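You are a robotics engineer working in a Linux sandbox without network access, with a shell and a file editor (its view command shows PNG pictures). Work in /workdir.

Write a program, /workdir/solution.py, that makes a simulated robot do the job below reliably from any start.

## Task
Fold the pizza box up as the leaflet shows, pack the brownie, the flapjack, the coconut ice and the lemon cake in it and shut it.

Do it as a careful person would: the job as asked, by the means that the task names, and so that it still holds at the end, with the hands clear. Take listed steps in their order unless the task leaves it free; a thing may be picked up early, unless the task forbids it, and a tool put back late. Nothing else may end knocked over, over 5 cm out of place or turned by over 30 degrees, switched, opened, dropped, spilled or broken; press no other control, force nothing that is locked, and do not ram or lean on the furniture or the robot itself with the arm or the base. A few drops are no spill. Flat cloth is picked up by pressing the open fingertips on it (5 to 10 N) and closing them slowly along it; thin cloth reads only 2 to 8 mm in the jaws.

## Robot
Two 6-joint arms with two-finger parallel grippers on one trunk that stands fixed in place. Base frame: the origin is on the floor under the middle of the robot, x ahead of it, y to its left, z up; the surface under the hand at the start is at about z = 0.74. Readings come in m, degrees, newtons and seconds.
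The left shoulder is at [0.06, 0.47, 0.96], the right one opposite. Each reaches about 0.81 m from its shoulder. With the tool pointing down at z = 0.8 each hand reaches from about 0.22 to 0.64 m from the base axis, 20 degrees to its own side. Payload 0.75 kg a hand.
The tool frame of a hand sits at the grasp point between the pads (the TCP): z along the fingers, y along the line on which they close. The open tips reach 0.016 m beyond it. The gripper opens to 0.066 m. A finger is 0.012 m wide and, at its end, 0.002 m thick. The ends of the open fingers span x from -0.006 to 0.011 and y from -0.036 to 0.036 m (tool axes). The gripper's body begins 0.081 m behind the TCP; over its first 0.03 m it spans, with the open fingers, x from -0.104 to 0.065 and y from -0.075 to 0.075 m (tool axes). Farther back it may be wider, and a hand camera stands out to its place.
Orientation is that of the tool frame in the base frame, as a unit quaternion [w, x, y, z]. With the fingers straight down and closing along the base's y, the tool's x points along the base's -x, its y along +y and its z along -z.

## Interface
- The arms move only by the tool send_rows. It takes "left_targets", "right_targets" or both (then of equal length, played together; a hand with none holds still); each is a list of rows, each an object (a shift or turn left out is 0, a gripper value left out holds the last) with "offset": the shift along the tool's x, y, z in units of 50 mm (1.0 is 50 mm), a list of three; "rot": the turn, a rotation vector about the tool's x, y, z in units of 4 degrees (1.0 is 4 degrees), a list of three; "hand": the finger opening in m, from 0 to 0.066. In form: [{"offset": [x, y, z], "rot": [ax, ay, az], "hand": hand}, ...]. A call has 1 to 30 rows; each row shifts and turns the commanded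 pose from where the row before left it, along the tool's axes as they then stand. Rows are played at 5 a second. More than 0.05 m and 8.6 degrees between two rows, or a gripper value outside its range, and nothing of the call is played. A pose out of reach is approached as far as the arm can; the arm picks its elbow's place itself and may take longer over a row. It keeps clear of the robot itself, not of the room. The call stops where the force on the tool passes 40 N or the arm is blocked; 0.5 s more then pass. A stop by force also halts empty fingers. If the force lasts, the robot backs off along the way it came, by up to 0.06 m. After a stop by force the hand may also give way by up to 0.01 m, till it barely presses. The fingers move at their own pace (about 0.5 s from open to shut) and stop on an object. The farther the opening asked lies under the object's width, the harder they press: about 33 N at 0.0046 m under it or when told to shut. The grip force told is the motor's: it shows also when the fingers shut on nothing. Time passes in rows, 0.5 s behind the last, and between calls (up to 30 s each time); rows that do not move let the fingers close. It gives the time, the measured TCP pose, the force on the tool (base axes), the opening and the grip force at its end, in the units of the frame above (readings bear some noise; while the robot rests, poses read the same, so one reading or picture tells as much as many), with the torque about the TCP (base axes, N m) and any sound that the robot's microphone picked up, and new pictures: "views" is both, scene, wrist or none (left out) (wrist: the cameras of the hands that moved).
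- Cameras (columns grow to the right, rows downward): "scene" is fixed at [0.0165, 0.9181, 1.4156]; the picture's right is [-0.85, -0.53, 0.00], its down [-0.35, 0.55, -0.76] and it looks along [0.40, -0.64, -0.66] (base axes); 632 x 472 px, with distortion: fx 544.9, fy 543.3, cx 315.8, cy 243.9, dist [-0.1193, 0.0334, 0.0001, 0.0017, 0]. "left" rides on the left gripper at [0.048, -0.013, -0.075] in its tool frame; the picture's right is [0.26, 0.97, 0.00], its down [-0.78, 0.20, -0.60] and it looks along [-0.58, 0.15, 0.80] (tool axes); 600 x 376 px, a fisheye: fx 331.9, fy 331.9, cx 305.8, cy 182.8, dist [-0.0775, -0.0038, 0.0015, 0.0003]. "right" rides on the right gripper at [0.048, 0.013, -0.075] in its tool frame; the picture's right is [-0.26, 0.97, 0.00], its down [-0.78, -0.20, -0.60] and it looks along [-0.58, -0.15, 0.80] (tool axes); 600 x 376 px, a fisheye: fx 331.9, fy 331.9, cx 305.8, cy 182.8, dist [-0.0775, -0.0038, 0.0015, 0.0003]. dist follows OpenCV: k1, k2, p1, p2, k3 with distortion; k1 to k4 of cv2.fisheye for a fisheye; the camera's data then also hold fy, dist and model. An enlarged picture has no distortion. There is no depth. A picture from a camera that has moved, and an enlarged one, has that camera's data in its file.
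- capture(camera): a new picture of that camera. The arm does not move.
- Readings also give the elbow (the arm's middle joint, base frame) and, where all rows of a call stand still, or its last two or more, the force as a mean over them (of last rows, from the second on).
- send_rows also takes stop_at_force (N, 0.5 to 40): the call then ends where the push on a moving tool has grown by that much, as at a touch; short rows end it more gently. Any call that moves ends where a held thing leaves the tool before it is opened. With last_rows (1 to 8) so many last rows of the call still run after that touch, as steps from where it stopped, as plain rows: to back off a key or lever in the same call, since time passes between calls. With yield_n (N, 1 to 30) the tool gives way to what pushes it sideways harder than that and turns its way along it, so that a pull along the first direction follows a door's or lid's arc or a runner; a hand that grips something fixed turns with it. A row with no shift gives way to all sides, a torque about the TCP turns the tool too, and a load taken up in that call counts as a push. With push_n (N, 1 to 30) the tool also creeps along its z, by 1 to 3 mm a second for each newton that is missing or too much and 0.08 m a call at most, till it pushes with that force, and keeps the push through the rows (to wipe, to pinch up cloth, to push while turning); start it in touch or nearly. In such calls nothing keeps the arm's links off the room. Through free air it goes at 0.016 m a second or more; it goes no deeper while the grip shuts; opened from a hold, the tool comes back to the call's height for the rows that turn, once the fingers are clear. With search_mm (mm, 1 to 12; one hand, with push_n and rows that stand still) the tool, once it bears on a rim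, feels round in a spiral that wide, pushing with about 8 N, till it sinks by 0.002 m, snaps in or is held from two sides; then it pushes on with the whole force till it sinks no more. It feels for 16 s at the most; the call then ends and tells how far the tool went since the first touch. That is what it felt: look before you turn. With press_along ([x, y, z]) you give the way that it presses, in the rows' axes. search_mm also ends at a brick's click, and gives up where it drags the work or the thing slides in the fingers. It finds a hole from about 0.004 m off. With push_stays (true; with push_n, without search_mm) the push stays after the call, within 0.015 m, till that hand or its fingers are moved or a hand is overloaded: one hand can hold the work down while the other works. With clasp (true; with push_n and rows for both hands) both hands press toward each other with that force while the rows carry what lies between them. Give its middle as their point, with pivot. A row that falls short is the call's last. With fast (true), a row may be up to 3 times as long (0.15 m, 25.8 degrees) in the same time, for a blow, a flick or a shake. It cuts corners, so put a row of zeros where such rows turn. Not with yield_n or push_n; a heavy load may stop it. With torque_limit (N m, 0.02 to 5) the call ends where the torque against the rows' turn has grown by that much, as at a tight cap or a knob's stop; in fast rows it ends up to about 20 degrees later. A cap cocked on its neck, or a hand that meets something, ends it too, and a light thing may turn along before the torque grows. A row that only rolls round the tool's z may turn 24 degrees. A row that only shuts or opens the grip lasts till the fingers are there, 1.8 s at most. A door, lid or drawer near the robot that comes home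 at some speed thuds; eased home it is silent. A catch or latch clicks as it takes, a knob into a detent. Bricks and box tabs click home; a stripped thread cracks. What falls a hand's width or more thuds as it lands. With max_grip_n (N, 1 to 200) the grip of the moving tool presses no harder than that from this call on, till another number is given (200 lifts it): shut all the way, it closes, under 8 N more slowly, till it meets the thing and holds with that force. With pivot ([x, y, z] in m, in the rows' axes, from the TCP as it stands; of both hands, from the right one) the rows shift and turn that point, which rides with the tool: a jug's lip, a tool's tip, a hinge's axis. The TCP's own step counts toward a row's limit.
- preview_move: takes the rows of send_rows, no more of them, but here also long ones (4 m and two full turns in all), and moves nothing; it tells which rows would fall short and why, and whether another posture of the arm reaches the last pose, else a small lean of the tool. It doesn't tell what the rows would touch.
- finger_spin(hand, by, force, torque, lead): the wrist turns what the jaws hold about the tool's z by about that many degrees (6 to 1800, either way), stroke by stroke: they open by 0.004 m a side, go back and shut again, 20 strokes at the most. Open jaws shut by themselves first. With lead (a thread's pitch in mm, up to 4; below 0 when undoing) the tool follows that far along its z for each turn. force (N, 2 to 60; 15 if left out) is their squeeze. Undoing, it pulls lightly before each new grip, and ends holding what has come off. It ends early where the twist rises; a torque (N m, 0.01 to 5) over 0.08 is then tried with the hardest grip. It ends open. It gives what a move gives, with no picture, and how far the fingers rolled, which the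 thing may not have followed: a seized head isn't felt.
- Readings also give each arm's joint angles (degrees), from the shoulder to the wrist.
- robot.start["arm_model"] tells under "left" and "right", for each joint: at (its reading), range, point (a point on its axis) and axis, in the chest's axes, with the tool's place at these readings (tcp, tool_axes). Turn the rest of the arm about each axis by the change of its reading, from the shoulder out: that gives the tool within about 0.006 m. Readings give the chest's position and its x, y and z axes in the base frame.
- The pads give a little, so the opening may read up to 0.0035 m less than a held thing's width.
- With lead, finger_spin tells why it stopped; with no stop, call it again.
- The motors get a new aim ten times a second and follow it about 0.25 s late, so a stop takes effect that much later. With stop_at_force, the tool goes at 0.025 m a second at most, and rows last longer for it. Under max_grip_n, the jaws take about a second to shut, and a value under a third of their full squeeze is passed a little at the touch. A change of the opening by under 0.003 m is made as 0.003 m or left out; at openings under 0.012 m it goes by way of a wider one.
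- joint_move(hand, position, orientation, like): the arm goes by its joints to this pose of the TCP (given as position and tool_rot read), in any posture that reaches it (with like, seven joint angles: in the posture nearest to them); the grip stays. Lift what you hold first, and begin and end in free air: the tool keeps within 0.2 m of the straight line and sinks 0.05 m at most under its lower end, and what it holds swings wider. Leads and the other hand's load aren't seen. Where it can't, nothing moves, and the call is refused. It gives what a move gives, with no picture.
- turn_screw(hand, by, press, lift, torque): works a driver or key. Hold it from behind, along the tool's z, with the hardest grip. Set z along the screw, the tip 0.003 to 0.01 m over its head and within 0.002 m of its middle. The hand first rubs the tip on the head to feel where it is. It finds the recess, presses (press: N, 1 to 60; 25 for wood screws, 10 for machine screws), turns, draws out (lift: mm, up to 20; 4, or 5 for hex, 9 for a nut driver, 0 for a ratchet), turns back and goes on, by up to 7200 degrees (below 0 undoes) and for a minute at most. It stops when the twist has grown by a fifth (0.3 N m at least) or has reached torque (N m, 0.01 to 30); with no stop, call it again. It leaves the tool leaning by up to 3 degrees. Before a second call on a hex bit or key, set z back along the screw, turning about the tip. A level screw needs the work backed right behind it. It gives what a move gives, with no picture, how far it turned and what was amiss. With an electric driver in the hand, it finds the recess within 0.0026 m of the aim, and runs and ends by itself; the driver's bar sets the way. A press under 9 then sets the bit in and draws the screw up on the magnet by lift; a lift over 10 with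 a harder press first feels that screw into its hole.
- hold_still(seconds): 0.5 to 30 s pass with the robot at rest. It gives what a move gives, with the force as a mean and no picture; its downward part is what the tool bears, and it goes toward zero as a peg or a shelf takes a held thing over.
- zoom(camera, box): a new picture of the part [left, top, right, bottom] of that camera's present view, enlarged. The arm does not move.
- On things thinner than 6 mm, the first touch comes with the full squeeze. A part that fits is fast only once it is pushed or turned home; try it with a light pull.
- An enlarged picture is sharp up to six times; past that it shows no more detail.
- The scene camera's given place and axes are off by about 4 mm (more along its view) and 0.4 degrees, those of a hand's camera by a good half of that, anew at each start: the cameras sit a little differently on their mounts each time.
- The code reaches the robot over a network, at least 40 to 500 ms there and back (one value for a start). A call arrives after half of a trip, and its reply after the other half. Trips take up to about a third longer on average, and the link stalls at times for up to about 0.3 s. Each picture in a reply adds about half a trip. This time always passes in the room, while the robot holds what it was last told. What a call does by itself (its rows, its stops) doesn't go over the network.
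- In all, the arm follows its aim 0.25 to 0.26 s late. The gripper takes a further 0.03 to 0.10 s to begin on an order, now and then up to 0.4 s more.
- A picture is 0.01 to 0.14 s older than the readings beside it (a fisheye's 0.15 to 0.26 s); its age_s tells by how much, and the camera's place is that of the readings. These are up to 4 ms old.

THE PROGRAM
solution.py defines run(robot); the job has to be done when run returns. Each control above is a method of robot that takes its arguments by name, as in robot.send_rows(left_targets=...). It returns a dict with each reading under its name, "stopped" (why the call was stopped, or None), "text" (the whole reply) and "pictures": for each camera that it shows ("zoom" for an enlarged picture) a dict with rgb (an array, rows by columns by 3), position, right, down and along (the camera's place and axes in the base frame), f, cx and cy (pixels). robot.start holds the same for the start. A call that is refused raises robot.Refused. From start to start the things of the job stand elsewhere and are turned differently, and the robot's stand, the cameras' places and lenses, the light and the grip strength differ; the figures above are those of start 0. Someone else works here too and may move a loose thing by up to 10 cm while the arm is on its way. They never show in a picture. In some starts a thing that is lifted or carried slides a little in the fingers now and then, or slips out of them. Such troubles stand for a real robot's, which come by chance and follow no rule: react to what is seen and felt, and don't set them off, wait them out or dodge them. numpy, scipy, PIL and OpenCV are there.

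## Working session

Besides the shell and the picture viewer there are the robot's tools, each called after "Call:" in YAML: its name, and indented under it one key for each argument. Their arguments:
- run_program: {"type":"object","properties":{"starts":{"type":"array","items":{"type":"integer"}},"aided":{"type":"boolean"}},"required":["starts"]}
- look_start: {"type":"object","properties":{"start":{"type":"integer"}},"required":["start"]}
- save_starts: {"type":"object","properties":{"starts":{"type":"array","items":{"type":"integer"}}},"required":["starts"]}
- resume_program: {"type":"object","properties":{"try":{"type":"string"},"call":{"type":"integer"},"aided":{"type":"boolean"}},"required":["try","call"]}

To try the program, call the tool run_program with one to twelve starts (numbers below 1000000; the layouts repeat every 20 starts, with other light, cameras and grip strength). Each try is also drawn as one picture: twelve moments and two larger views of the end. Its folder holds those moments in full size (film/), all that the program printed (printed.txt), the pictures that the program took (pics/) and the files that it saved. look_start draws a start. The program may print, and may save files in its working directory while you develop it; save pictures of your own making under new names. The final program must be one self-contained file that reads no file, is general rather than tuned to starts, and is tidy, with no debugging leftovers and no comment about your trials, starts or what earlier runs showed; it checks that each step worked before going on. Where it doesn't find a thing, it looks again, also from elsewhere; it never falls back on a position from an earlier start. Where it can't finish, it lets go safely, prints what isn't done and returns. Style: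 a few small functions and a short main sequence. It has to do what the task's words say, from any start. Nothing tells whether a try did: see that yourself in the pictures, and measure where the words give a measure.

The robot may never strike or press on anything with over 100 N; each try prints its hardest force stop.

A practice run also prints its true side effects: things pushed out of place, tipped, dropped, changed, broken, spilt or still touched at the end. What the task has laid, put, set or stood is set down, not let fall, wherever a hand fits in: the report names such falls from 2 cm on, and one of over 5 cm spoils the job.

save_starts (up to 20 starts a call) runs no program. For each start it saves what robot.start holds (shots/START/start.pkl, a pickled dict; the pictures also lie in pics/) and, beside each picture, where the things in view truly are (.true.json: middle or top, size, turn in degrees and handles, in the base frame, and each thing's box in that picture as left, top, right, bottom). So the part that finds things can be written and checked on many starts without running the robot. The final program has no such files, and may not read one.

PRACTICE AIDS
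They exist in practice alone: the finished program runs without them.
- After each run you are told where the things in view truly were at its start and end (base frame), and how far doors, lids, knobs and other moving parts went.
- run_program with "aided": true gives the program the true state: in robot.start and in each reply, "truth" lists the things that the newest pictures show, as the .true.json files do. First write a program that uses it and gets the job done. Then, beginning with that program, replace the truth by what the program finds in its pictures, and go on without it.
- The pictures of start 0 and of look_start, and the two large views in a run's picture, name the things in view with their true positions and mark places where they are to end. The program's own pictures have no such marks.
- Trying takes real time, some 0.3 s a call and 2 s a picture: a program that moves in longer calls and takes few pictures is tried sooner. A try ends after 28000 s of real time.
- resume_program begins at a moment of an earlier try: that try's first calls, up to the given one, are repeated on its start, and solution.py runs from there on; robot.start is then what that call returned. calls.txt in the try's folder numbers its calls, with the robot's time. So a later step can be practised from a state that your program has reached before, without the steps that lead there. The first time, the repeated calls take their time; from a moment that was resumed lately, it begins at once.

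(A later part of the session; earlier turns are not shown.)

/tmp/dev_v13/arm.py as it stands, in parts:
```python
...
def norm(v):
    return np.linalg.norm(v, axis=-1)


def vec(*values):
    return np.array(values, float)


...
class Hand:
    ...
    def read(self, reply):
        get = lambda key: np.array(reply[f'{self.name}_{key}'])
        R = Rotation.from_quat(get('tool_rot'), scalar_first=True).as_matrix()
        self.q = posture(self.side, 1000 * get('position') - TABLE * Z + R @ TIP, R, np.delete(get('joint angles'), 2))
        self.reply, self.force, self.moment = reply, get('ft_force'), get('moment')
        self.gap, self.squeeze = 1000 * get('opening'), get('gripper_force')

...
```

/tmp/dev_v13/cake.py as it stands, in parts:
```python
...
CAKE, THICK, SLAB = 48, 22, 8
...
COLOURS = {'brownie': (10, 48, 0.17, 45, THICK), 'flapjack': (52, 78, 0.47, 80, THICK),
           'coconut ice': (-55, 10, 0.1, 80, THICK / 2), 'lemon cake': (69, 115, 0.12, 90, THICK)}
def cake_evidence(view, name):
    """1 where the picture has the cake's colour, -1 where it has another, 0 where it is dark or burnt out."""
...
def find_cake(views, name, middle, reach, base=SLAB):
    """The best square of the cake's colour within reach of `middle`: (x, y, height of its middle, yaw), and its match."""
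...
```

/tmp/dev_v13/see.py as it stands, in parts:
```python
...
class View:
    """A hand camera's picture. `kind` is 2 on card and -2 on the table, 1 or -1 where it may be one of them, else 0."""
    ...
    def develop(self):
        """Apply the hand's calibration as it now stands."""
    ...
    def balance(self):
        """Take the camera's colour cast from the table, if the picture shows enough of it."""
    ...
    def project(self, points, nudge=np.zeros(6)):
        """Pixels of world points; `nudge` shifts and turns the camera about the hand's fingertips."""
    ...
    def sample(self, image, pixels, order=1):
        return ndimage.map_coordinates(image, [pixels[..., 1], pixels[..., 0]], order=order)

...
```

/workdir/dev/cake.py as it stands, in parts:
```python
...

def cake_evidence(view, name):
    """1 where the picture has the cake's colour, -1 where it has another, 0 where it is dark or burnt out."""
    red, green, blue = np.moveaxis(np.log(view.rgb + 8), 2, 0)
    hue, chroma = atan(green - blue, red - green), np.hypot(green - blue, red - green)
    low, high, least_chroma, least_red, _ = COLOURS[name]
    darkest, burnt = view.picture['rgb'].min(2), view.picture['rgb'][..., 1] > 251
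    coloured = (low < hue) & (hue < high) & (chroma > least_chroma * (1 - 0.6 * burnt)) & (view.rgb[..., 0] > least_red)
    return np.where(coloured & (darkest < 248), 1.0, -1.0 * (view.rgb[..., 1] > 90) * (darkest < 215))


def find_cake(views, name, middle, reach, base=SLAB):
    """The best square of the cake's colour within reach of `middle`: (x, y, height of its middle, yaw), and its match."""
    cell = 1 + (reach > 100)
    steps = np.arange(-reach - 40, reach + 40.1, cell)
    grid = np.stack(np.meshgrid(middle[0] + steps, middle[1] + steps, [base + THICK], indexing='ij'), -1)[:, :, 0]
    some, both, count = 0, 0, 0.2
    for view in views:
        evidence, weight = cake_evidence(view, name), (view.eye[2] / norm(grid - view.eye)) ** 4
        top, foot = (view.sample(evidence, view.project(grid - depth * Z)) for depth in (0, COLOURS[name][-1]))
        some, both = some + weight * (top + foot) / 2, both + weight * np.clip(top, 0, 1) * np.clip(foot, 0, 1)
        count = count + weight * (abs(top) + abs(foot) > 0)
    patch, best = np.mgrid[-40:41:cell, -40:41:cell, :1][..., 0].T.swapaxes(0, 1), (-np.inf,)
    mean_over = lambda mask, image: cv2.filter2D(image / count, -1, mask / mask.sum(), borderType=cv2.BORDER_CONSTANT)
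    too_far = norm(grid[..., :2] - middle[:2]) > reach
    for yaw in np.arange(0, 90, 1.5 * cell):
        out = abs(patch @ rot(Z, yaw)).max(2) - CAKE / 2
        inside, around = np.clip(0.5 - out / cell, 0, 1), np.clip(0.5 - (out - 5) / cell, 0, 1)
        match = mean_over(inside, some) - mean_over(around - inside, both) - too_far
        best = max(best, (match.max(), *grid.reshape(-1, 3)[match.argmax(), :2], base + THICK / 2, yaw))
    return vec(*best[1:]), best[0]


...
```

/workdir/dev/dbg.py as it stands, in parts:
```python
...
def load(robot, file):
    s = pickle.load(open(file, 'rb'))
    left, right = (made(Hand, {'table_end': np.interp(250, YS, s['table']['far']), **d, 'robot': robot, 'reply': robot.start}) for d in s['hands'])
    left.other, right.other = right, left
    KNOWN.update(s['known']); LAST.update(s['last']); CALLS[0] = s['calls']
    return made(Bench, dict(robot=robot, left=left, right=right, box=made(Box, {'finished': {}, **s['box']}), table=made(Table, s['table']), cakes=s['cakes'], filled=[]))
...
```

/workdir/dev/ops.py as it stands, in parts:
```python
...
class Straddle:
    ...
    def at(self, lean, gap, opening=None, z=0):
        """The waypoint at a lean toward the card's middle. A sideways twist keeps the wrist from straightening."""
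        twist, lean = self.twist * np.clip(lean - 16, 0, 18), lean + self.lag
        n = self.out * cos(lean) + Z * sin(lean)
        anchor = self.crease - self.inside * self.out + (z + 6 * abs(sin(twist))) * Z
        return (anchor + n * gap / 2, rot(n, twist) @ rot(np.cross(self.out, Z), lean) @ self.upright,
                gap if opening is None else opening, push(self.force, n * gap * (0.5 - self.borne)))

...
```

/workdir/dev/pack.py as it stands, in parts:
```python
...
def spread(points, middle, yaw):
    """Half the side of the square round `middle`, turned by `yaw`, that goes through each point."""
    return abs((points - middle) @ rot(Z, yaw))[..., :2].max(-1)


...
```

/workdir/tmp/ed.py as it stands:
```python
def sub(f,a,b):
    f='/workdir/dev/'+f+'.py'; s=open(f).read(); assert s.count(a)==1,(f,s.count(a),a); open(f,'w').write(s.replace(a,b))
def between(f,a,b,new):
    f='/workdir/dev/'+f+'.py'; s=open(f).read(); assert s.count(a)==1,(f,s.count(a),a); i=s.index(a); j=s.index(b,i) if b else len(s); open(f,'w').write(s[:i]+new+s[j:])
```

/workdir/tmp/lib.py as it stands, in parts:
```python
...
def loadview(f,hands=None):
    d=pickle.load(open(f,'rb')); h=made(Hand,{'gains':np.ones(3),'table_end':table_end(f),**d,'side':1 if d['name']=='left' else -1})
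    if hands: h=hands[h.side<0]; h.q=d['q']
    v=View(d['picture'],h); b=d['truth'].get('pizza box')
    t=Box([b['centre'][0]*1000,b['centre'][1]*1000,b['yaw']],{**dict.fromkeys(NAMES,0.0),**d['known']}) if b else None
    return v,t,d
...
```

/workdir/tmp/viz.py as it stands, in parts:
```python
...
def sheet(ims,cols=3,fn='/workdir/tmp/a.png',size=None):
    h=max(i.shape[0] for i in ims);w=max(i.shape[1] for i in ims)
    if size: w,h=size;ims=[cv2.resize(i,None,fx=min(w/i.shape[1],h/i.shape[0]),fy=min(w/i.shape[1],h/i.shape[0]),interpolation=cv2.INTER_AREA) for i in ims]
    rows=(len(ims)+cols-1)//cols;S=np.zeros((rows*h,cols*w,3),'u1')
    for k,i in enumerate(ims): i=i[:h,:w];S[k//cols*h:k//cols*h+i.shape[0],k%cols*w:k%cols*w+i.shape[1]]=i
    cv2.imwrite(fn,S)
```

```bash
cd /workdir; sed -n 140,215p dev/see.py; cat dev/dbg.py | head -120; for d in runs/0[5-8]*; do n=$(grep -c 'cake .* seen' $d/log.txt 2>/dev/null); [ -n "$n" ] && [ "$n" != 0 ] && echo -n "$(basename $d):$n "; done; df -h /workdir | tail -1
```

```text
    def balance(self):
        """Take the camera's colour cast from the table, if the picture shows enough of it."""
        table = self.rgb[(self.kind < -1) & (self.rgb[..., 1] > 70)]
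        if len(table) > 25000:
            gains = self.hand.gains * TABLE_COLOUR / np.median(table, 0)
            self.hand.gains = gains / gains.mean()
            self.develop()
        return self

    def project(self, points, nudge=np.zeros(6)):
        """Pixels of world points; `nudge` shifts and turns the camera about the hand's fingertips."""
        pivot = self.eye + self.axes @ vec(0, 30, 100)
        d = ((points - pivot - nudge[:3]) @ rot(nudge[3:]) + pivot - self.eye) @ self.axes
        r, c = norm(d[..., :2]) + 1e-9, self.picture
        t = np.minimum(np.arctan2(r, d[..., 2]), 1.5)
        t = t * np.polyval([*c['dist'][3::-1], 1], t * t) / r
        return d[..., :2] * t[..., None] * (c['f'], c['fy']) + (c['cx'], c['cy'])

    def sample(self, image, pixels, order=1):
        return ndimage.map_coordinates(image, [pixels[..., 1], pixels[..., 0]], order=order)

    def agreement(self, box):
        """How many points of the box's silhouette have card just inside and table just outside, and how many have not."""
        _, p, away = box.outline(self.eye)
        blur = norm(p - self.eye)[:, None] / 160
        deep, inside, outside, beyond = (self.sample(self.kind, self.project(p + (s + np.sign(s) * blur) * away), 0)
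                                         for s in (-3, -1.5, 1.5, 3))
        on_table = (self.hand.table_end - self.eye[0]) * (self.eye[2] - p[:, 2]) > (p[:, 0] - self.eye[0]) * self.eye[2]
        return np.sum((inside > 0) & (outside < 0)), np.sum((deep < -1) & (inside < -1) | (outside > 1) & (beyond > 1) & on_table)

    def score(self, box):
        return np.subtract(*self.agreement(box))

    def search(self, box, reach, spin):
        """The box at the best of a grid of places around its own."""
        _, p, away = box.outline(self.eye)
        steps = np.arange(-reach, reach + 1, 10.0)
        shifts = np.stack(np.meshgrid(steps, steps, [0]), -1).reshape(-1, 1, 3)
        centre, best = box.at(0, 0), (-np.inf, 0)
        for turn in np.arange(-spin, spin + 1, 3.0):
            inside, outside = (self.sample(self.kind, self.project(
                (p[::4] + s * away[::4] - centre) @ rot(Z, turn).T + centre + shifts), 0) for s in (-9, 9))
            scores = np.sum((inside > 0) & (outside < 0), 1) - 0.5 * np.sum((inside < -1) | (outside > 1), 1)
            if scores.max() > best[0]:
                best = scores.max(), vec(*shifts[scores.argmax(), 0, :2], turn)
        return Box(box.place + best[1], box.folds)

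    def edge_offsets(self, pixels, normals, reach):
        """Distances along the normals to the nearest change from card to table (NaN where there is none)."""
        steps = np.arange(-reach - 3, reach + 3.1, 0.5)
        line = pixels[:, None] + steps[:, None] * normals[:, None]
        contrast, kind = self.sample(self.contrast, line), self.sample(self.kind, line, 0)
        slope = contrast[:, 4:-8] - contrast[:, 8:-4]
        strength = np.where((kind[:, :-12] > 0) & (kind[:, 12:] < 0), slope, 0) * (1 - 0.3 * abs(steps[6:-6]) / reach)
        rows, best = np.arange(len(pixels)), np.clip(strength.argmax(1), 1, slope.shape[1] - 2)
        before, at, after = (slope[rows, best + k] for k in (-1, 0, 1))
        fine = np.clip(0.5 * (before - after) / np.minimum(before - 2 * at + after, -1e-3), -1, 1)
        return np.where(strength[rows, best] > 10, steps[6:-6][best] + 0.5 * fine, np.nan)

    def fit(self, box, place_sd, camera_sd, fold_sd):
        """Fit the box's place, its folds and the camera to the silhouette.

        Returns the fitted box, the camera's nudge, the covariance and the number of edge points that agree."""
        names = list(fold_sd)
        sd = np.r_[np.repeat(place_sd, (2, 1)), np.repeat(camera_sd, 3), [fold_sd[name] for name in names]]
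        x = np.zeros(len(sd))
        model = lambda x: Box(box.place + x[:3], {**box.folds, **{n: box.folds[n] + d for n, d in zip(names, x[9:])}})
        for reach in (30, 20, 12, 7, 4, 3):
            which, p, away = model(x).outline(self.eye)
            pixels = self.project(p, x[3:9])
            normals = self.project(p + away, x[3:9]) - pixels
            normals /= norm(normals)[:, None] + 1e-9
            offsets = self.edge_offsets(pixels, normals, reach)
            which, pixels, normals, offsets = (a[np.isfinite(offsets)] for a in (which, pixels, normals, offsets))
            J = np.transpose([np.sum((self.project(model(y).edges(self.eye, which)[0], y[3:9]) - pixels) * normals, 1)

import pickle, time, os, glob, traceback
np.set_printoptions(suppress=True, linewidth=200, precision=1)
LOG = open('log.txt', 'w')
START = int(re.findall(r'start(\d+)', os.getcwd())[0])
TRUE = {'left side': 'near side', 'right side': 'far side', 'left front ear': 'near front ear', 'right front ear': 'far front ear', 'left back ear': 'near back ear',
        'right back ear': 'far back ear', 'front wall': 'front', 'wall top': 'top', 'inner wall': 'inner', 'back wall': 'back', 'lid': 'lid', 'left lid wing': 'near wing',
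        'right lid wing': 'far wing', 'lid flap': 'flap'}
SHORT = {'near side': 'NS', 'far side': 'FS', 'near front ear': 'nf', 'far front ear': 'ff', 'near back ear': 'nb', 'far back ear': 'fb', 'front': 'F', 'top': 'T', 'inner': 'I',
         'back': 'B', 'lid': 'lid', 'near wing': 'nw', 'far wing': 'fw', 'flap': 'fl', 'floor': ''}
KNOWN, SHOWN, LAST, CALLS, VERBOSE, CLOCK = {}, {}, {}, [0], [True], [0]
def log(*a): print(*a, file=LOG, flush=True)
def truth(reply):
    T = {t['name'].replace('pizza box ', ''): t for t in reply.get('truth', [])}
    for k in ('brownie', 'flapjack', 'coconut ice', 'lemon cake', 'square cake slab'):
        if k in T and k in LAST and norm(np.subtract(T[k]['centre'], LAST[k]['centre'])) > 0.012 and T[k]['centre'][2] < 0.765: log('  MOVED', k, LAST[k]['centre'], T[k]['centre'], T[k]['yaw'], T[k]['tilt'])
    LAST.update(T)
    KNOWN.update({TRUE[k]: t['now'] for k, t in T.items() if k in TRUE and 'now' in t})
    return T
def true_box():
    b = LAST.get('pizza box')
    return b and Box([b['centre'][0] * 1000, b['centre'][1] * 1000, b['yaw']], {**dict.fromkeys(NAMES, 0.0), **KNOWN})
def angles(reply):
    T = truth(reply); s = ''
    for k, v in KNOWN.items():
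        if abs(v - SHOWN.get(k, 0)) > 1.5: s += f' {SHORT[k]}={v:.0f}'; SHOWN[k] = v
    if 'pizza box' in T:
        b = T['pizza box']; t = f' [{b["centre"][0]*1000:.0f},{b["centre"][1]*1000:.0f},{b["yaw"]:.0f}' + (f' tilt{b["tilt"]}]' if b['tilt'] else ']')
        if t != SHOWN.get('box'): s += t; SHOWN['box'] = t
    return s
def ints(v): return ','.join(f'{round(x)}' for x in v)
def trace(h):
    (p, R), (g, G) = h.pose(), h.goal(); r = h.reply
    words = [l[:100] for l in r['text'].split('\n') if any(w in l for w in ('sound', 'heard', 'click', 'thud', 'clear of'))]
    log(f'{h.name[0]}#{CALLS[0]} @{ints(g)} e{ints(p - g)} F{ints(h.force)} M{ints(100 * np.array(r[h.name + "_moment"])[:2])} a{ints(10 * rotvec(R @ G.T)[:2])} g{h.gap:.1f}/{h.squeeze:.0f}{angles(r)}', *words)
class Counted:
    def __init__(s, robot): s.robot, s.start, s.Refused = robot, robot.start, robot.Refused
    def __getattr__(s, k):
        f = getattr(s.robot, k)
        def call(**o):
            CALLS[0] += 1
            try: r = f(**o)
            except s.Refused as e: log('  REFUSED', k, str(e)[:200]); raise
            truth(r); CLOCK[0] = r.get('t', CLOCK[0])
            if r.get('stopped'): log('  STOP', CALLS[0], r['stopped'][:90])
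            if 'out of reach' in r.get('text', ''): log('  REACH', CALLS[0], [l[60:260] for l in r['text'].split('\n') if 'reach' in l])
            if 'heard' in r.get('text', ''): log('  HEARD', CALLS[0], [l[:80] for l in r['text'].split('\n') if 'heard' in l])
            return r
        return call
def wrap(owner, name):
    """Decorator: f(original, *args) replaces owner.name."""
    def deco(f):
        if owner is None: old = globals()[name]; globals()[name] = lambda *a, **k: f(old, *a, **k)
        else: old = getattr(owner, name); setattr(owner, name, lambda *a, **k: f(old, *a, **k))
    return deco
@wrap(Hand, 'play')
def _(old, self, steps, **o):
    try: return old(self, steps, **o)
    except Stopped as e: log('  STOPPED', e); raise
    finally:
        trace(self); DATA.append((self.name, self.sent, self.q, self.force, self.moment, self.gap, self.load))
        if len(DATA) % 20 == 0: pickle.dump(DATA, open('data.pkl', 'wb'))
@wrap(Hand, 'look')
def _(old, self):
    v = old(self); v.call = CALLS[0]
    pickle.dump(dict(picture=v.picture, name=self.name, q=v.q, mount=self.mount, offsets=self.offsets, mount_error=self.mount_error, gains=self.gains, t=self.reply['t'], gap=self.gap,
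                     truth=dict(LAST), known=dict(KNOWN), box=BENCH and BENCH[0].box and vars(BENCH[0].box)), open(f'view{CALLS[0]:04d}.pkl', 'wb'))
    return v
@wrap(View, 'follow')
def _(old, self, box, *a):
    ok, t = old(self, box, *a), true_box()
    folds = ' '.join(f'{SHORT[k]}={t.folds[k]:.0f}' + (f'({box.folds[k] - t.folds[k]:+.0f})' if abs(box.folds[k] - t.folds[k]) > 3.5 else '') for k in NAMES if abs(t.folds[k]) > 1 or abs(box.folds[k]) > 1) if t else \
        ' '.join(f'{SHORT[k]}={box.folds[k]:.0f}' for k in box.doubts)
    log('  seen' if ok else '  UNSEEN', self.call, f'[{ints((t or box).place)}] e{ints(box.place - (t or box).place)}', 'n' + ints(self.agreement(box)), folds)
    return ok
@wrap(Straddle, 'leave')
def _(old, self): log('  reached', round(self.reached), 'from', round(self.rest)); old(self)
@wrap(Straddle, 'share')
def _(old, self):
    s = old(self)
    if s != SHOWN.get('share'): log('  share', round(s, 1)); SHOWN['share'] = s
    return s
@wrap(Straddle, 'pull')
def _(old, self, d): log('  carry pull'); old(self, d)
@wrap(Bench, 'carry')
def _(old, self, way, place): log('  carry', ints(place)); old(self, way, place)
@wrap(Bench, 'prepare')
def _(old, self, options, *a):
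    key = old(self, options, *a); here = self.box.place[None]
    log('  room', round(self.rooms(options(), here).max()), round(self.box_room(here)[0]), str([getattr(k, 'name', k) for k in key]).replace(' ', '') if key else ''); return key
@wrap(None, 'crease')
def _(old, bench, name, *a): log('--', name); old(bench, name, *a)
@wrap(None, 'adjust')
def _(old, hands, box, sightings):
    m = old(hands, box, sightings); ADJ[:] = [s[-1] for s in sightings], m; return m
@wrap(None, 'calibrate')
def _(old, hands):
    try: box, views = old(hands)
    finally: log('  cal', ints(ADJ[0]), ints(ADJ[1]), hands[0].offsets, hands[1].offsets)
    if true_box(): log('  cal place', box.place - true_box().place)
    return box, views
@wrap(None, 'spot')
def _(old, bench, hand, name, *a):
    ok, t, c = old(bench, hand, name, *a), LAST.get(name), bench.cakes[name]
    log('  cake', name[:4], 'seen' if ok else 'UNSEEN', CALLS[0], ints(c), 'e' + ints([*(c[:2] - 1000 * np.array(t['centre'][:2])), (c[3] - t['yaw'] + 45) % 90 - 45]) if t else ''); return ok
@wrap(None, 'find_cakes')
def _(old, views):
    cakes, m = old(views); log('  cakes', round(m, 2), *[ints(c[:2] - 1000 * np.array(LAST[n]['centre'][:2])) for n, c in cakes.items() if n in LAST]); return cakes, m
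@wrap(None, 'fold_ear')
def _(old, bench, name, *a): log('--', name); old(bench, name, *a)
@wrap(None, 'tuck')
def _(old, *a):
    if START in FAIL_TUCK and not SHOWN.get('failed'): SHOWN['failed'] = 1; log('  STOP injected at 0 N'); raise Stopped('injected')
    old(*a)
@wrap(None, 'press_home')
def _(old, *a):
    SHOWN['presses'] = SHOWN.get('presses', 0) + 1
    if SHOWN['presses'] <= SKIP_PRESS.get(START, 0): log('  STOP injected at 0 N'); return False
    return old(*a)
@wrap(None, 'take')
066_start14:9 066_start4:10 066_start6:8 067_start10:21 068_start10:8 068_start17:8 068_start19:8 069_start100:8 069_start101:14 069_start104:8 069_start106:8 069_start108:8 069_start111:8 069_start112:5 069_start114:10 069_start115:5 070_start103:8 070_start118:8 070_start122:8 070_start125:9 070_start127:14 070_start130:10 070_start132:12 070_start133:8 070_start135:9 070_start136:8 070_start137:9 070_start139:12 071_start140:10 071_start141:4 071_start144:11 071_start145:8 071_start146:10 071_start147:11 071_start148:8 071_start149:8 071_start151:13 071_start154:8 071_start156:8 071_start159:8 072_start160:8 072_start161:9 072_start162:8 072_start163:9 072_start165:8 072_start166:10 072_start172:11 072_start175:8 072_start177:8 072_start178:8 072_start179:9 075_start201:10 075_start204:9 075_start208:8 075_start209:8 075_start210:8 075_start211:8 075_start212:8 075_start213:9 075_start214:8 075_start215:9 076_start179:8 076_start204:8 076_start207:10 076_start213:9 076_start215:8 076_start216:9 076_start220:8 076_start221:9 076_start222:8 076_start223:9 076_start225:10 076_start226:8 083_start215:45 084_start230:8 084_start231:8 084_start232:9 084_start233:8 084_start234:8 084_start235:9 084_start237:9 084_start238:8 084_start242:12 084_start243:8 084_start248:8 084_start249:9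 /dev/vda        252G   17G   65G  21% /
```

```bash
cd /workdir/tmp; cat > c3.py <<'E'
from lib import *
import re
full={'brow':'brownie','flap':'flapjack','coco':'coconut ice','lemo':'lemon cake'}
S=[]
for d in sorted(glob.glob('/workdir/runs/0[678]*_start*')):
    if not os.path.exists(d+'/log.txt') or '083' in d: continue
    for m in re.finditer(r'cake (\w{4}) (seen|UNSEEN) (\d+) (\S+)',open(d+'/log.txt').read()):
        f=f'{d}/view{int(m[3]):04d}.pkl'
        if not os.path.exists(f): continue
        try: v,t,dd=loadview(f)
        except Exception as e: print(f,e); continue
        name=full[m[1]]; tr=dd['truth'].get(name)
        S.append(dict(f=f,name=name,seen=m[2],est=np.array(eval(m[4]),float),true=tr and np.r_[1000*np.array(tr['centre'])-(0,0,740),tr['yaw']],gains=v.hand.gains.copy(),eye=v.eye))
pickle.dump(S,open('spots.pkl','wb')); print(len(S),sum(s['seen']!='seen' for s in S),sum(s['true'] is None for s in S))
G=np.array([s['gains'] for s in S]); np.set_printoptions(precision=3); print(np.percentile(G,[0,5,50,95,100],axis=0))
E
time python3 c3.py
```

```text
827 71 0
[[0.89  0.98  0.939]
 [0.937 0.987 0.954]
 [0.994 1.003 1.001]
 [1.045 1.018 1.064]
 [1.065 1.028 1.103]]
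real	0m13.310s
user	0m12.477s
sys	0m0.474s
```

```bash
cd /workdir/tmp; cat > c4.py <<'E'
from lib import *
S=pickle.load(open('spots.pkl','rb'))
import collections
print(collections.Counter((s['name'],s['f'].split('/')[-2]) for s in S if s['seen']!='seen'))
out=[]
for s in S:
    v,t,d=loadview(s['f']); c=s['true']
    px=v.project(c[:3]+11*Z)
    inside=20<px[0]<580 and 10<px[1]<366
    s['inbox']=bool(t and spread(c[:3],t.at(0,0),t.place[2])<80)
    s['px']=px
    cake,m=find_cake([v],s['name'],c,20,c[2]-11); s['m']=m; s['err']=norm(cake[:2]-c[:2])
    g=np.stack(np.meshgrid(np.arange(-15,16,3),np.arange(-15,16,3),[11]),-1).reshape(-1,3)+c[:3]
    p=v.project(g); s['rgb']=np.array([np.median(v.sample(v.picture['rgb'][...,k].astype(float),p)) for k in range(3)])
pickle.dump(S,open('spots.pkl','wb'))
for name in COLOURS:
    for inbox in (False,True):
        L=sorted([s for s in S if s['name']==name and s['inbox']==inbox and s['seen']=='seen'],key=lambda s:s['m'])
        print(name,inbox,len(L),np.percentile([100*s['m'] for s in L],[0,2,5,25,50]))
        for s in L[:4]: print('    %.2f'%s['m'],s['f'][-25:],s['rgb'],round(s['err']),s['px'],(100*s['gains']).round())
E
time python3 c4.py
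```

```text
Counter({('lemon cake', '070_start139'): 32, ('brownie', '071_start141'): 8, ('brownie', '069_start114'): 6, ('lemon cake', '070_start125'): 5, ('flapjack', '067_start10'): 3, ('lemon cake', '067_start10'): 3, ('lemon cake', '070_start132'): 3, ('flapjack', '071_start146'): 3, ('brownie', '066_start14'): 2, ('brownie', '067_start10'): 1, ('coconut ice', '067_start10'): 1, ('brownie', '069_start101'): 1, ('lemon cake', '071_start148'): 1, ('brownie', '075_start213'): 1, ('coconut ice', '076_start215'): 1})
brownie False 104 [33.5 40.2 43.6 51.5 56.1]
    0.33 069_start101/view0903.pkl [130.2  94.3  78.2] 7 [ 86.6 156.7] [ 99. 101.  99.]
    0.36 075_start201/view0868.pkl [103.4  71.8  57.3] 8 [354.8  47.2] [ 95. 101. 104.]
    0.40 070_start127/view1129.pkl [98.8 64.8 49.5] 14 [287.1 125.8] [ 90. 102. 108.]
    0.41 071_start147/view0973.pkl [95.9 70.2 58.8] 14 [284.6 124.9] [ 99. 101. 100.]
brownie True 81 [29.  32.3 38.1 45.6 48.8]
    0.29 070_start118/view0936.pkl [136.  101.7  84.6] 16 [294.5  16.5] [ 99. 100. 101.]
    0.32 070_start133/view0950.pkl [95.6 66.8 53.7] 14 [284.3  16.4] [ 99. 101. 100.]
    0.33 084_start234/view0860.pkl [108.5  76.6  62.5] 4 [313.8  74.4] [ 99. 101. 101.]
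    0.35 070_start135/view1004.pkl [123.8  87.1  70.9] 14 [308.9  13.4] [ 97. 101. 102.]
flapjack False 103 [31.6 45.2 65.4 70.5 72.6]
    0.32 084_start237/view0972.pkl [59.1 61.1 55.4] 6 [453.8 117.2] [104.  99.  98.]
    0.38 075_start215/view0906.pkl [58.3 53.  46.2] 8 [416.  134.5] [101. 100.  99.]
    0.45 069_start101/view0950.pkl [184.4 128.2  65.6] 5 [345.1  26.9] [ 99. 101.  99.]
    0.52 072_start161/view0845.pkl [159.7 109.8  53.3] 9 [ 65.7 121.4] [ 98. 100. 102.]
flapjack True 91 [31.  31.5 42.1 53.6 62.1]
    0.31 071_start146/view0932.pkl [221.4 161.4  85.3] 7 [334.4 140. ] [101. 102.  97.]
    0.31 071_start146/view0904.pkl [205.6 145.9  76.1] 3 [334.1 152.9] [101. 102.  97.]
    0.32 071_start146/view0949.pkl [189.8 135.   69.6] 19 [320.5 105.4] [101. 102.  97.]
    0.35 071_start146/view0943.pkl [181.5 129.1  67.3] 10 [346.4 109.2] [101. 102.  97.]
coconut ice False 92 [36.8 66.1 67.9 70.9 72.2]
    0.37 071_start151/view1041.pkl [234.1 172.2 179.8] 6 [203.8 208.2] [100. 100. 100.]
    0.66 084_start242/view0947.pkl [254.6 170.2 163.4] 1 [296.  113.1] [ 89. 101. 110.]
    0.66 070_start127/view1059.pkl [246.9 171.4 170. ] 8 [313.4 105.6] [ 90. 102. 108.]
    0.67 084_start242/view0950.pkl [254.6 169.1 162.2] 1 [300.4 102.6] [ 89. 101. 110.]
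coconut ice True 80 [51.2 53.3 56.7 66.9 68.8]
    0.51 070_start118/view0885.pkl [254.8 215.9 225.4] 1 [294.8  22.1] [ 99. 100. 101.]
    0.53 070_start130/view1009.pkl [252.5 215.1 238.8] 3 [296.6  22.3] [105. 101.  94.]
    0.54 070_start122/view0956.pkl [253.7 175.2 178.7] 10 [317.8  20.5] [ 94. 100. 106.]
    0.55 070_start103/view0962.pkl [229.7 161.3 161.6] 9 [299.3  14.6] [ 95. 100. 105.]
lemon cake False 127 [36.  53.7 66.1 72.3 75.1]
    0.36 071_start151/view0973.pkl [0. 0. 0.] 9 [185.5  -2.4] [100. 100. 100.]
    0.53 070_start139/view1044.pkl [254.9 254.5 195.7] 8 [402.4 228.6] [103. 100.  97.]
    0.54 070_start139/view1112.pkl [254.8 254.3 195.8] 8 [402. 228.] [103. 100.  97.]
    0.54 070_start139/view1072.pkl [254.7 249.7 188.4] 8 [402.8 227.5] [103. 100.  97.]
lemon cake True 78 [31.2 40.1 46.6 58.2 60.6]
    0.31 071_start156/view0913.pkl [247.5 249.2 218.4] 4 [308.8  85. ] [ 99. 100. 101.]
    0.39 070_start135/view0904.pkl [254.2 254.  226.7] 8 [347.4  14.6] [ 97. 101. 102.]
    0.41 070_start130/view1067.pkl [249.5 252.4 218.2] 8 [296.4  10.2] [105. 101.  94.]
    0.41 070_start136/view0944.pkl [242.1 241.6 217. ] 3 [285.2  20.3] [102. 101.  97.]
real	2m49.521s
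user	2m49.186s
sys	0m0.300s
```

```bash
cd /workdir/tmp; grep -n "balance" ../dev/*.py; cat > c5.py <<'E'
from lib import *
from viz import load
np.set_printoptions(precision=3)
class FakeHand:
    gains=np.ones(3); q=np.zeros(7); offsets=mount_error=None
    def camera(s,*a): p=s.p; return 1000*p['position']-(0,0,740), np.stack([p['right'],p['down'],p['along']],1)
def cleanview(f,h):
    h.p=load(f); return View(h.p,h)
if __name__=='__main__':
    h=FakeHand()
    fs=sorted(glob.glob('/workdir/runs/085_start319/pics/*right.png'),key=lambda f:int(os.path.basename(f).split('_')[0]))
    for f in fs:
        v=cleanview(f,h); t=v.rgb[(v.kind<-1)&(v.rgb[...,1]>70)]; v.balance(); print(os.path.basename(f),len(t),np.median(t,0),h.gains)
E
python3 c5.py
```

```text
../dev/cal.py:17:    return hand.look().balance()
../dev/cal.py:54:        views, sightings, misfits = [hands[0].look().balance()], [], vec()
../dev/see.py:141:    def balance(self):
000_right.png 62314 [152.778 183.085 205.002] [0.985 1.004 1.011]
045_right.png 50374 [154.507 187.86  212.155] [0.983 1.006 1.011]
048_right.png 57497 [156.887 190.806 214.591] [0.979 1.006 1.014]
052_right.png 62881 [163.396 200.578 227.549] [0.984 1.007 1.009]
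056_right.png 105954 [161.259 195.12  219.22 ] [0.977 1.009 1.014]
061_right.png 58261 [169.985 208.193 234.608] [0.979 1.008 1.014]
065_right.png 73550 [172.453 210.476 237.198] [0.978 1.008 1.014]
070_right.png 68832 [171.234 209.372 235.391] [0.978 1.006 1.016]
073_right.png 84081 [162.707 199.531 225.022] [0.981 1.005 1.014]
077_right.png 70726 [156.024 188.506 211.319] [0.972 1.007 1.022]
081_right.png 73560 [164.958 202.719 230.238] [0.978 1.007 1.015]
629_right.png 34952 [117.35  142.114 158.605] [0.969 1.006 1.024]
914_right.png 56723 [127.324 161.575 184.18 ] [0.998 0.997 1.004]
927_right.png 32041 [153.121 184.454 207.579] [0.988 1.001 1.01 ]
940_right.png 56559 [141.573 171.776 192.435] [0.982 1.001 1.017]
954_right.png 28649 [143.988 172.89  192.99 ] [0.967 1.003 1.029]
970_right.png 57617 [105.074 135.654 159.504] [1.018 0.999 0.983]
982_right.png 25248 [161.606 188.028 203.262] [0.972 1.001 1.027]
985_right.png 45461 [146.947 181.282 206.137] [0.981 1.001 1.018]
988_right.png 60592 [149.079 180.056 203.102] [0.974 1.004 1.021]
991_right.png 73783 [174.242 213.592 242.599] [0.979 1.006 1.015]
994_right.png 89454 [155.39  190.557 214.633] [0.982 1.004 1.014]
997_right.png 77783 [164.828 198.137 222.223] [0.969 1.007 1.023]
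1000_right.png 88028 [173.298 213.49  242.51 ] [0.977 1.007 1.015]
1003_right.png 71972 [169.105 206.255 231.695] [0.975 1.006 1.018]
1006_right.png 81107 [174.633 214.398 242.362] [0.98  1.006 1.015]
```

```bash
cd /workdir/tmp; cat > c6.py <<'E'
from c5 import *
h=FakeHand(); h.gains=vec(.978,1.007,1.015); ims=[]
for n in (982,985,988):
    v=cleanview(f'/workdir/runs/085_start319/pics/{n}_right.png',h)
    c,m=find_cake([v],'coconut ice',vec(294,54,14),40,3); print(n,c,m, v.eye, v.picture['rgb'].dtype)
    e=cake_evidence(v,'coconut ice'); ims+=[v.picture['rgb'][...,::-1],np.uint8(np.repeat((e*127+127)[...,None],3,2))]
sheet(ims,2)
E
python3 c6.py
```

```text
982 [294.   44.   14.   55.5] 0.21811057418691626 [219.6 -35.8 150.6] uint8
985 [310.  38.  14.  54.] 0.08702559225592035 [226.6 -37.4 262.1] uint8
988 [316.  39.  14.  54.] 0.22950558630675433 [ 292.3 -105.5  263.1] uint8
```

View /workdir/tmp/a.png

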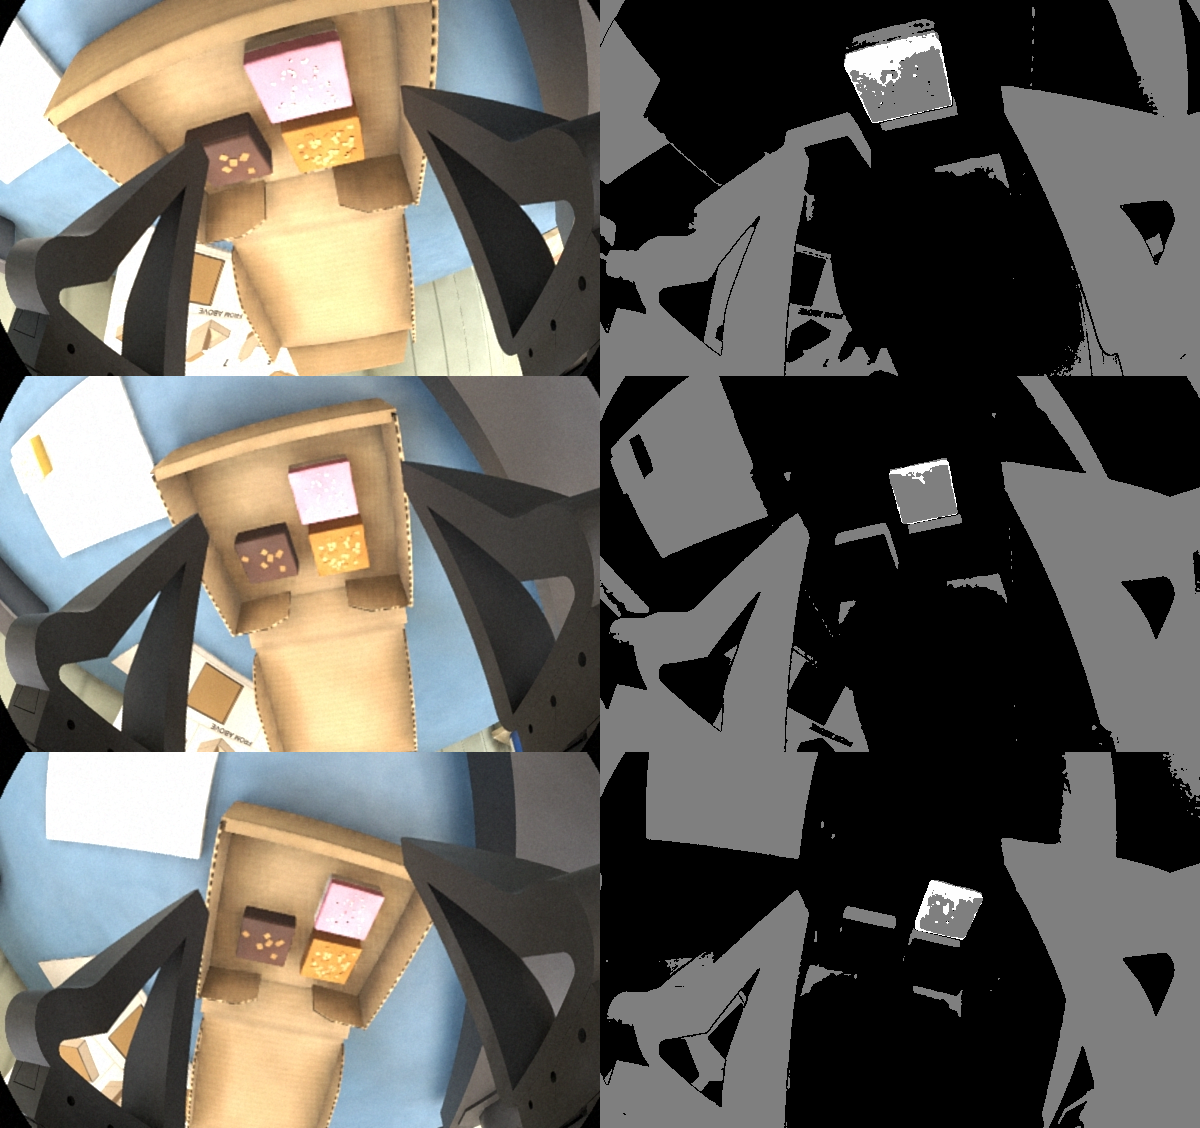

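```bash
cd /workdir/tmp; cat > c7.py <<'E'
from c5 import *
res={}
for d in sorted(glob.glob('/workdir/runs/0[678]*_start*')):
    n=int(d.split('start')[-1])
    for side in ('right','left'):
        f=f'{d}/pics/000_{side}.png'
        if not os.path.exists(f) or (n,side) in res: continue
        h=FakeHand(); v=cleanview(f,h); a=v.picture['rgb'].astype(float)
        res[n,side]=(a.mean(), np.median(a[...,1]), (a[...,0]>251).mean(), np.median(v.rgb[(v.kind<-1)&(v.rgb[...,1]>70)][:,1]))
for side in ('right','left'):
    L=sorted((r[0],n,r) for (n,s),r in res.items() if s==side)
    print(side,len(L),np.percentile([l[0] for l in L],[0,5,25,50,75,95,100])); 
    for l in L[-8:]: print('  ',l[1],np.round(l[2],2))
E
python3 c7.py
```

```text
right 120 [ 83.335  89.471 102.246 110.285 117.361 131.274 143.218]
   160 [130.98 152.     0.07 175.71]
   235 [131.19 157.     0.1  166.22]
   3 [132.88 163.     0.07 179.75]
   118 [136.39 163.     0.07 177.18]
   130 [141.19 160.     0.12 178.48]
   319 [141.4  173.     0.11 183.09]
   144 [143.08 175.     0.1  181.95]
   114 [143.22 177.     0.08 178.05]
left 120 [ 95.944 101.885 116.27  125.479 133.218 148.847 154.246]
   4 [147.61 177.     0.08 173.53]
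   319 [148.83 177.     0.29 177.91]
   130 [149.21 175.     0.17 176.57]
   193 [153.33 180.     0.19 176.03]
   103 [153.44 191.     0.28 192.56]
   242 [153.86 186.     0.3  175.28]
   177 [153.86 180.     0.33 171.22]
   302 [154.25 187.     0.21 169.92]
```

```bash
cd /workdir/tmp; cat > c8.py <<'E'
from lib import *
S=pickle.load(open('spots.pkl','rb'))
for s in S:
    if s['seen']!='seen' and 40<s['px'][0]<560 and 0<s['px'][1]<330 and not ('139' in s['f'] and int(s['f'][-8:-4])%4): print(s['f'][-25:],s['name'],s['inbox'],'%.2f'%s['m'],s['rgb'],s['px'],s['true'],round(s['eye'][2]))
L=[s for s in S if s['inbox'] and s['seen']=='seen' and s['f'].split('/')[-2][:3] in ('072','075','076','084')]
for name in COLOURS:
    M=sorted([s for s in L if s['name']==name],key=lambda s:s['m']); print(name,len(M),[(round(s['m'],2),s['f'][-20:-4]) for s in M[:5]])
E
python3 c8.py
```

```text
/066_start14/view1016.pkl brownie True 0.35 [92.1 66.1 53.7] [288.4  14. ] [356. 110.  14.  -8.] 144
/066_start14/view1019.pkl brownie True 0.07 [36.  35.9 34. ] [487.9 114.7] [356. 110.  14.  -8.] 258
/067_start10/view1210.pkl flapjack True 0.43 [179.1 127.9  68.5] [290.7  10.9] [297. 101.  14.  90.] 149
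/067_start10/view1213.pkl flapjack True 0.00 [24.4 25.5 26.6] [499.8 196.7] [297. 101.  14.  90.] 261
/067_start10/view1340.pkl lemon cake True 0.00 [39.5 42.9 46.7] [505.  132.6] [298.  30.  14.  90.] 263
069_start101/view0900.pkl brownie False 0.43 [99.  71.6 60.9] [347.4  61.8] [507. -28.  19.  10.] 110
069_start114/view0856.pkl brownie False 0.36 [95.8 74.9 63.8] [372.1  30.1] [546. -69.  19. -20.] 105
069_start114/view0859.pkl brownie False 0.30 [127.8  97.   81.7] [ 51.9 134.2] [546. -69.  19. -20.] 261
069_start114/view0862.pkl brownie False 0.19 [118.1  92.7  77.5] [451.5 228. ] [546. -69.  19. -20.] 261
069_start114/view0865.pkl brownie False 0.23 [122.8  95.8  79.2] [358.1 283.9] [546. -69.  19. -20.] 261
069_start114/view0892.pkl brownie True 0.42 [110.8  84.8  72.3] [297.4  28. ] [343. 104.  14.  -9.] 152
069_start114/view0895.pkl brownie True 0.19 [58.4 61.  60. ] [488.8 114. ] [343. 104.  14.  -9.] 262
070_start125/view0889.pkl lemon cake False 0.72 [199.6 184.3 131.9] [294.7  78.7] [ 497.  -41.   19. -169.] 112
070_start125/view0907.pkl lemon cake False 0.73 [210.5 193.8 138. ] [302.   80.6] [ 497.  -41.   19. -169.] 113
070_start125/view0919.pkl lemon cake False 0.76 [218.4 203.  144.5] [311.4  89.5] [ 497.  -41.   19. -169.] 112
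070_start125/view0931.pkl lemon cake False 0.76 [210.  193.7 139.9] [309.   92.5] [ 497.  -41.   19. -169.] 111
070_start125/view0944.pkl lemon cake False 0.75 [221.  204.9 146.5] [313.4  97.2] [ 497.  -41.   19. -169.] 111
070_start132/view0935.pkl lemon cake False 0.76 [193.7 173.2 121.1] [300.2  80.3] [401. -97.  19. 130.] 112
070_start132/view0948.pkl lemon cake False 0.76 [172.  153.4 106.5] [296.  80.] [401. -97.  19. 130.] 112
070_start132/view0961.pkl lemon cake False 0.76 [179.8 160.3 112.3] [289.5  75.9] [401. -97.  19. 130.] 113
070_start139/view1000.pkl lemon cake False 0.80 [204.1 192.6 139.4] [318.  117.8] [ 472. -204.   19.   61.] 129
070_start139/view1012.pkl lemon cake False 0.72 [234.2 224.  168.6] [322.8 167.1] [ 472. -204.   19.   61.] 263
070_start139/view1132.pkl lemon cake False 0.66 [238.8 227.5 169.9] [303.  195.6] [ 472. -204.   19.   61.] 265
070_start139/view1144.pkl lemon cake False 0.48 [251.8 240.4 181.3] [379.5 252.5] [ 472. -204.   19.   61.] 268
071_start141/view1068.pkl brownie True 0.19 [43.9 39.5 35.5] [486.8  92.5] [291. 115.  27.  66.] 265
071_start141/view1071.pkl brownie True 0.19 [76.4 56.7 47.3] [338.7 223.4] [291. 115.  27.  66.] 261
071_start141/view1089.pkl brownie True 0.00 [20.1 18.  15.8] [556.8 258. ] [291. 115.  27.  66.] 262
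071_start146/view0900.pkl flapjack True -0.00 [76.6 48.7 25.3] [269.3 153.2] [347.  77.  26.  87.] 98
071_start148/view0894.pkl lemon cake True 0.17 [47.8 48.7 49.9] [473.9 113.9] [385. -17.  14. 179.] 264
075_start213/view1002.pkl brownie True 0.00 [30.7 31.8 31.5] [469.9 165.2] [298.  94.  14. -99.] 259
brownie 45 [(np.float64(0.33), 'tart234/view0860'), (np.float64(0.4), 'tart214/view0882'), (np.float64(0.4), 'tart238/view0987'), (np.float64(0.42), 'tart225/view0900'), (np.float64(0.44), 'tart207/view0979')]
flapjack 45 [(np.float64(0.43), 'tart231/view0962'), (np.float64(0.45), 'tart235/view0952'), (np.float64(0.49), 'tart225/view0931'), (np.float64(0.5), 'tart210/view0872'), (np.float64(0.53), 'tart215/view0941')]
coconut ice 44 [(np.float64(0.59), 'tart242/view0963'), (np.float64(0.65), 'tart211/view0967'), (np.float64(0.66), 'tart166/view0962'), (np.float64(0.66), 'tart162/view0915'), (np.float64(0.66), 'tart223/view0914')]
lemon cake 45 [(np.float64(0.53), 'tart211/view0994'), (np.float64(0.55), 'tart215/view1032'), (np.float64(0.55), 'tart215/view0990'), (np.float64(0.55), 'tart234/view0945'), (np.float64(0.56), 'tart231/view1014')]
```

```bash
cd /workdir/tmp; cp -r ../dev /tmp/dev_v14; cat > e.py <<'E'
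from ed import *
sub('cake','''def cake_evidence(view, name):
    """1 where the picture has the cake's colour, -1 where it has another, 0 where it is dark or burnt out."""''','''def cake_evidence(view, name, glare):
    """1 where the picture has the cake's colour, -1 where it has another, 0 where it is dark, `glare` where it is burnt out."""''')
sub('cake','''    return np.where(coloured & (darkest < 248), 1.0, -1.0 * (view.rgb[..., 1] > 90) * (darkest < 215))''','''    return np.select([coloured & (darkest < 248), darkest >= 215, view.rgb[..., 1] > 90], [1.0, glare, -1.0])''')
sub('cake','''def find_cake(views, name, middle, reach, base=SLAB):''','''def find_cake(views, name, middle, reach, base=SLAB, glare=0):''')
sub('cake','''cake_evidence(view, name), (view''','''cake_evidence(view, name, glare), (view''')
E
python3 e.py; cat > c9.py <<'E'
from c5 import *
from PIL import Image
S=pickle.load(open('spots.pkl','rb'))
L=[s for s in S if s['seen']=='seen' and s['f'].split('/')[-2][:3] in ('076','084') and s['eye'][2]<170]
top=float(sys.argv[1])
for s in L:
    v,t,d=loadview(s['f']); c=s['true']
    k=top/np.array(Image.open(os.path.dirname(s['f'])+f'/pics/000_{d["name"]}.png').convert('RGB')).mean()*(154/143 if d['name']=='left' else 1)
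    v.picture['rgb']=np.uint8(np.clip(v.picture['rgb']*k,0,255)); v.develop()
    s['o']=[find_cake([v],s['name'],c,20,c[2]-11,g) for g in ((0,0.7) if s['inbox'] else (0,))]
for name in COLOURS:
    for inbox in (False,True):
        M=[s for s in L if s['name']==name and s['inbox']==inbox]
        for j in range(1+inbox):
            M.sort(key=lambda s:s['o'][j][1])
            print(name,inbox,j,len(M),'%.2f'%np.median([s['o'][j][1] for s in M]),' '.join('%.2f/%d(%s)'%(s['o'][j][1],norm(s['o'][j][0][:2]-s['est'][:2]),s['f'][-16:-4]) for s in M[:4]),'maxerr %d'%max(norm(s['o'][j][0][:2]-s['est'][:2]) for s in M))
E
(python3 c9.py 150 > c9a.txt &  python3 c9.py 175 > c9b.txt; wait); cat c9a.txt; echo; cat c9b.txt
```

```text
brownie False 0 29 0.56 0.45/1(207/view0967) 0.46/4(216/view0863) 0.47/0(223/view0835) 0.52/0(231/view0921) maxerr 4
brownie True 0 23 0.53 0.33/1(234/view0860) 0.40/1(238/view0987) 0.42/0(225/view0900) 0.46/1(204/view0971) maxerr 1
brownie True 1 23 0.52 0.33/1(234/view0860) 0.40/1(238/view0987) 0.42/0(225/view0900) 0.46/1(204/view0971) maxerr 1
flapjack False 0 30 0.63 -0.14/18(232/view0927) 0.08/13(237/view0972) 0.52/1(213/view0874) 0.54/0(242/view0920) maxerr 18
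flapjack True 0 24 0.47 -0.12/16(233/view0935) 0.03/14(232/view0941) 0.10/6(226/view0932) 0.16/13(179/view0961) maxerr 16
flapjack True 1 24 0.47 -0.12/15(233/view0935) 0.03/14(232/view0941) 0.10/6(226/view0932) 0.16/13(179/view0961) maxerr 15
coconut ice False 0 26 0.71 -0.05/19(242/view0947) -0.02/19(242/view0950) 0.09/5(233/view0949) 0.17/5(226/view0946) maxerr 19
coconut ice True 0 22 0.27 -0.06/12(242/view0963) 0.05/1(216/view0942) 0.06/1(237/view1023) 0.06/2(230/view0957) maxerr 12
coconut ice True 1 22 0.56 0.27/9(242/view0963) 0.48/0(230/view0957) 0.49/2(226/view0957) 0.50/0(216/view0942) maxerr 9
lemon cake False 0 28 0.71 0.17/7(213/view0925) 0.27/10(226/view0971) 0.30/8(237/view1037) 0.55/9(223/view0927) maxerr 10
lemon cake True 0 23 0.32 -0.03/15(249/view1026) -0.03/13(237/view1050) 0.02/14(230/view0983) 0.03/11(213/view0936) maxerr 15
lemon cake True 1 23 0.53 0.31/3(249/view1026) 0.33/12(237/view1050) 0.35/1(230/view0983) 0.38/12(207/view1067) maxerr 12

brownie False 0 29 0.56 0.38/12(216/view0863) 0.46/2(207/view0967) 0.47/0(223/view0835) 0.53/1(249/view0929) maxerr 12
brownie True 0 23 0.52 0.35/1(234/view0860) 0.40/1(238/view0987) 0.42/0(225/view0900) 0.49/2(230/view0903) maxerr 2
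brownie True 1 23 0.51 0.35/1(234/view0860) 0.40/2(216/view0889) 0.40/1(238/view0987) 0.41/2(237/view0960) maxerr 2
flapjack False 0 30 0.38 -0.20/18(232/view0927) -0.15/19(213/view0874) -0.05/15(237/view0972) -0.02/15(237/view0984) maxerr 23
flapjack True 0 24 -0.04 -0.37/4(225/view0931) -0.28/16(226/view0932) -0.25/22(233/view0935) -0.25/22(232/view0941) maxerr 27
flapjack True 1 24 -0.04 -0.37/4(225/view0931) -0.27/16(226/view0932) -0.25/22(233/view0935) -0.25/22(232/view0941) maxerr 27
coconut ice False 0 26 0.27 0.04/0(242/view0950) 0.04/1(242/view0947) 0.06/10(213/view0899) 0.08/6(249/view0986) maxerr 11
coconut ice True 0 22 0.04 0.00/6(242/view0963) 0.00/1(220/view0966) 0.02/4(233/view0962) 0.03/5(226/view0957) maxerr 6
coconut ice True 1 22 0.50 0.44/1(242/view0963) 0.45/2(216/view0942) 0.46/3(220/view0966) 0.47/4(226/view0957) maxerr 4
lemon cake False 0 28 0.63 0.14/9(213/view0925) 0.19/8(237/view1037) 0.22/14(226/view0971) 0.23/10(249/view1013) maxerr 17
lemon cake True 0 23 0.12 -0.04/15(249/view1026) -0.03/13(237/view1050) -0.03/1(213/view0936) -0.02/14(230/view0983) maxerr 27
lemon cake True 1 23 0.40 0.32/4(249/view1026) 0.32/9(207/view1067) 0.33/6(237/view1050) 0.33/1(230/view0983) maxerr 15
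```

```bash
cd /workdir; cp solution.py /tmp/solution_085.py; cat > solution.py <<'E'
import numpy as np
def run(robot):
    a = robot.capture(camera='right')['pictures']['right']['rgb']
    for box in ([250, 60, 350, 130], [100, 20, 250, 120], [350, 20, 450, 80], [20, 250, 120, 320], [250, 200, 350, 270]):
        z = robot.zoom(camera='right', box=box)['pictures']['zoom']
        print(box, a[box[1]:box[3], box[0]:box[2]].mean((0, 1)).round(), z['rgb'].mean((0, 1)).round(), z['rgb'].shape)
E
```

```text
(no output)
```

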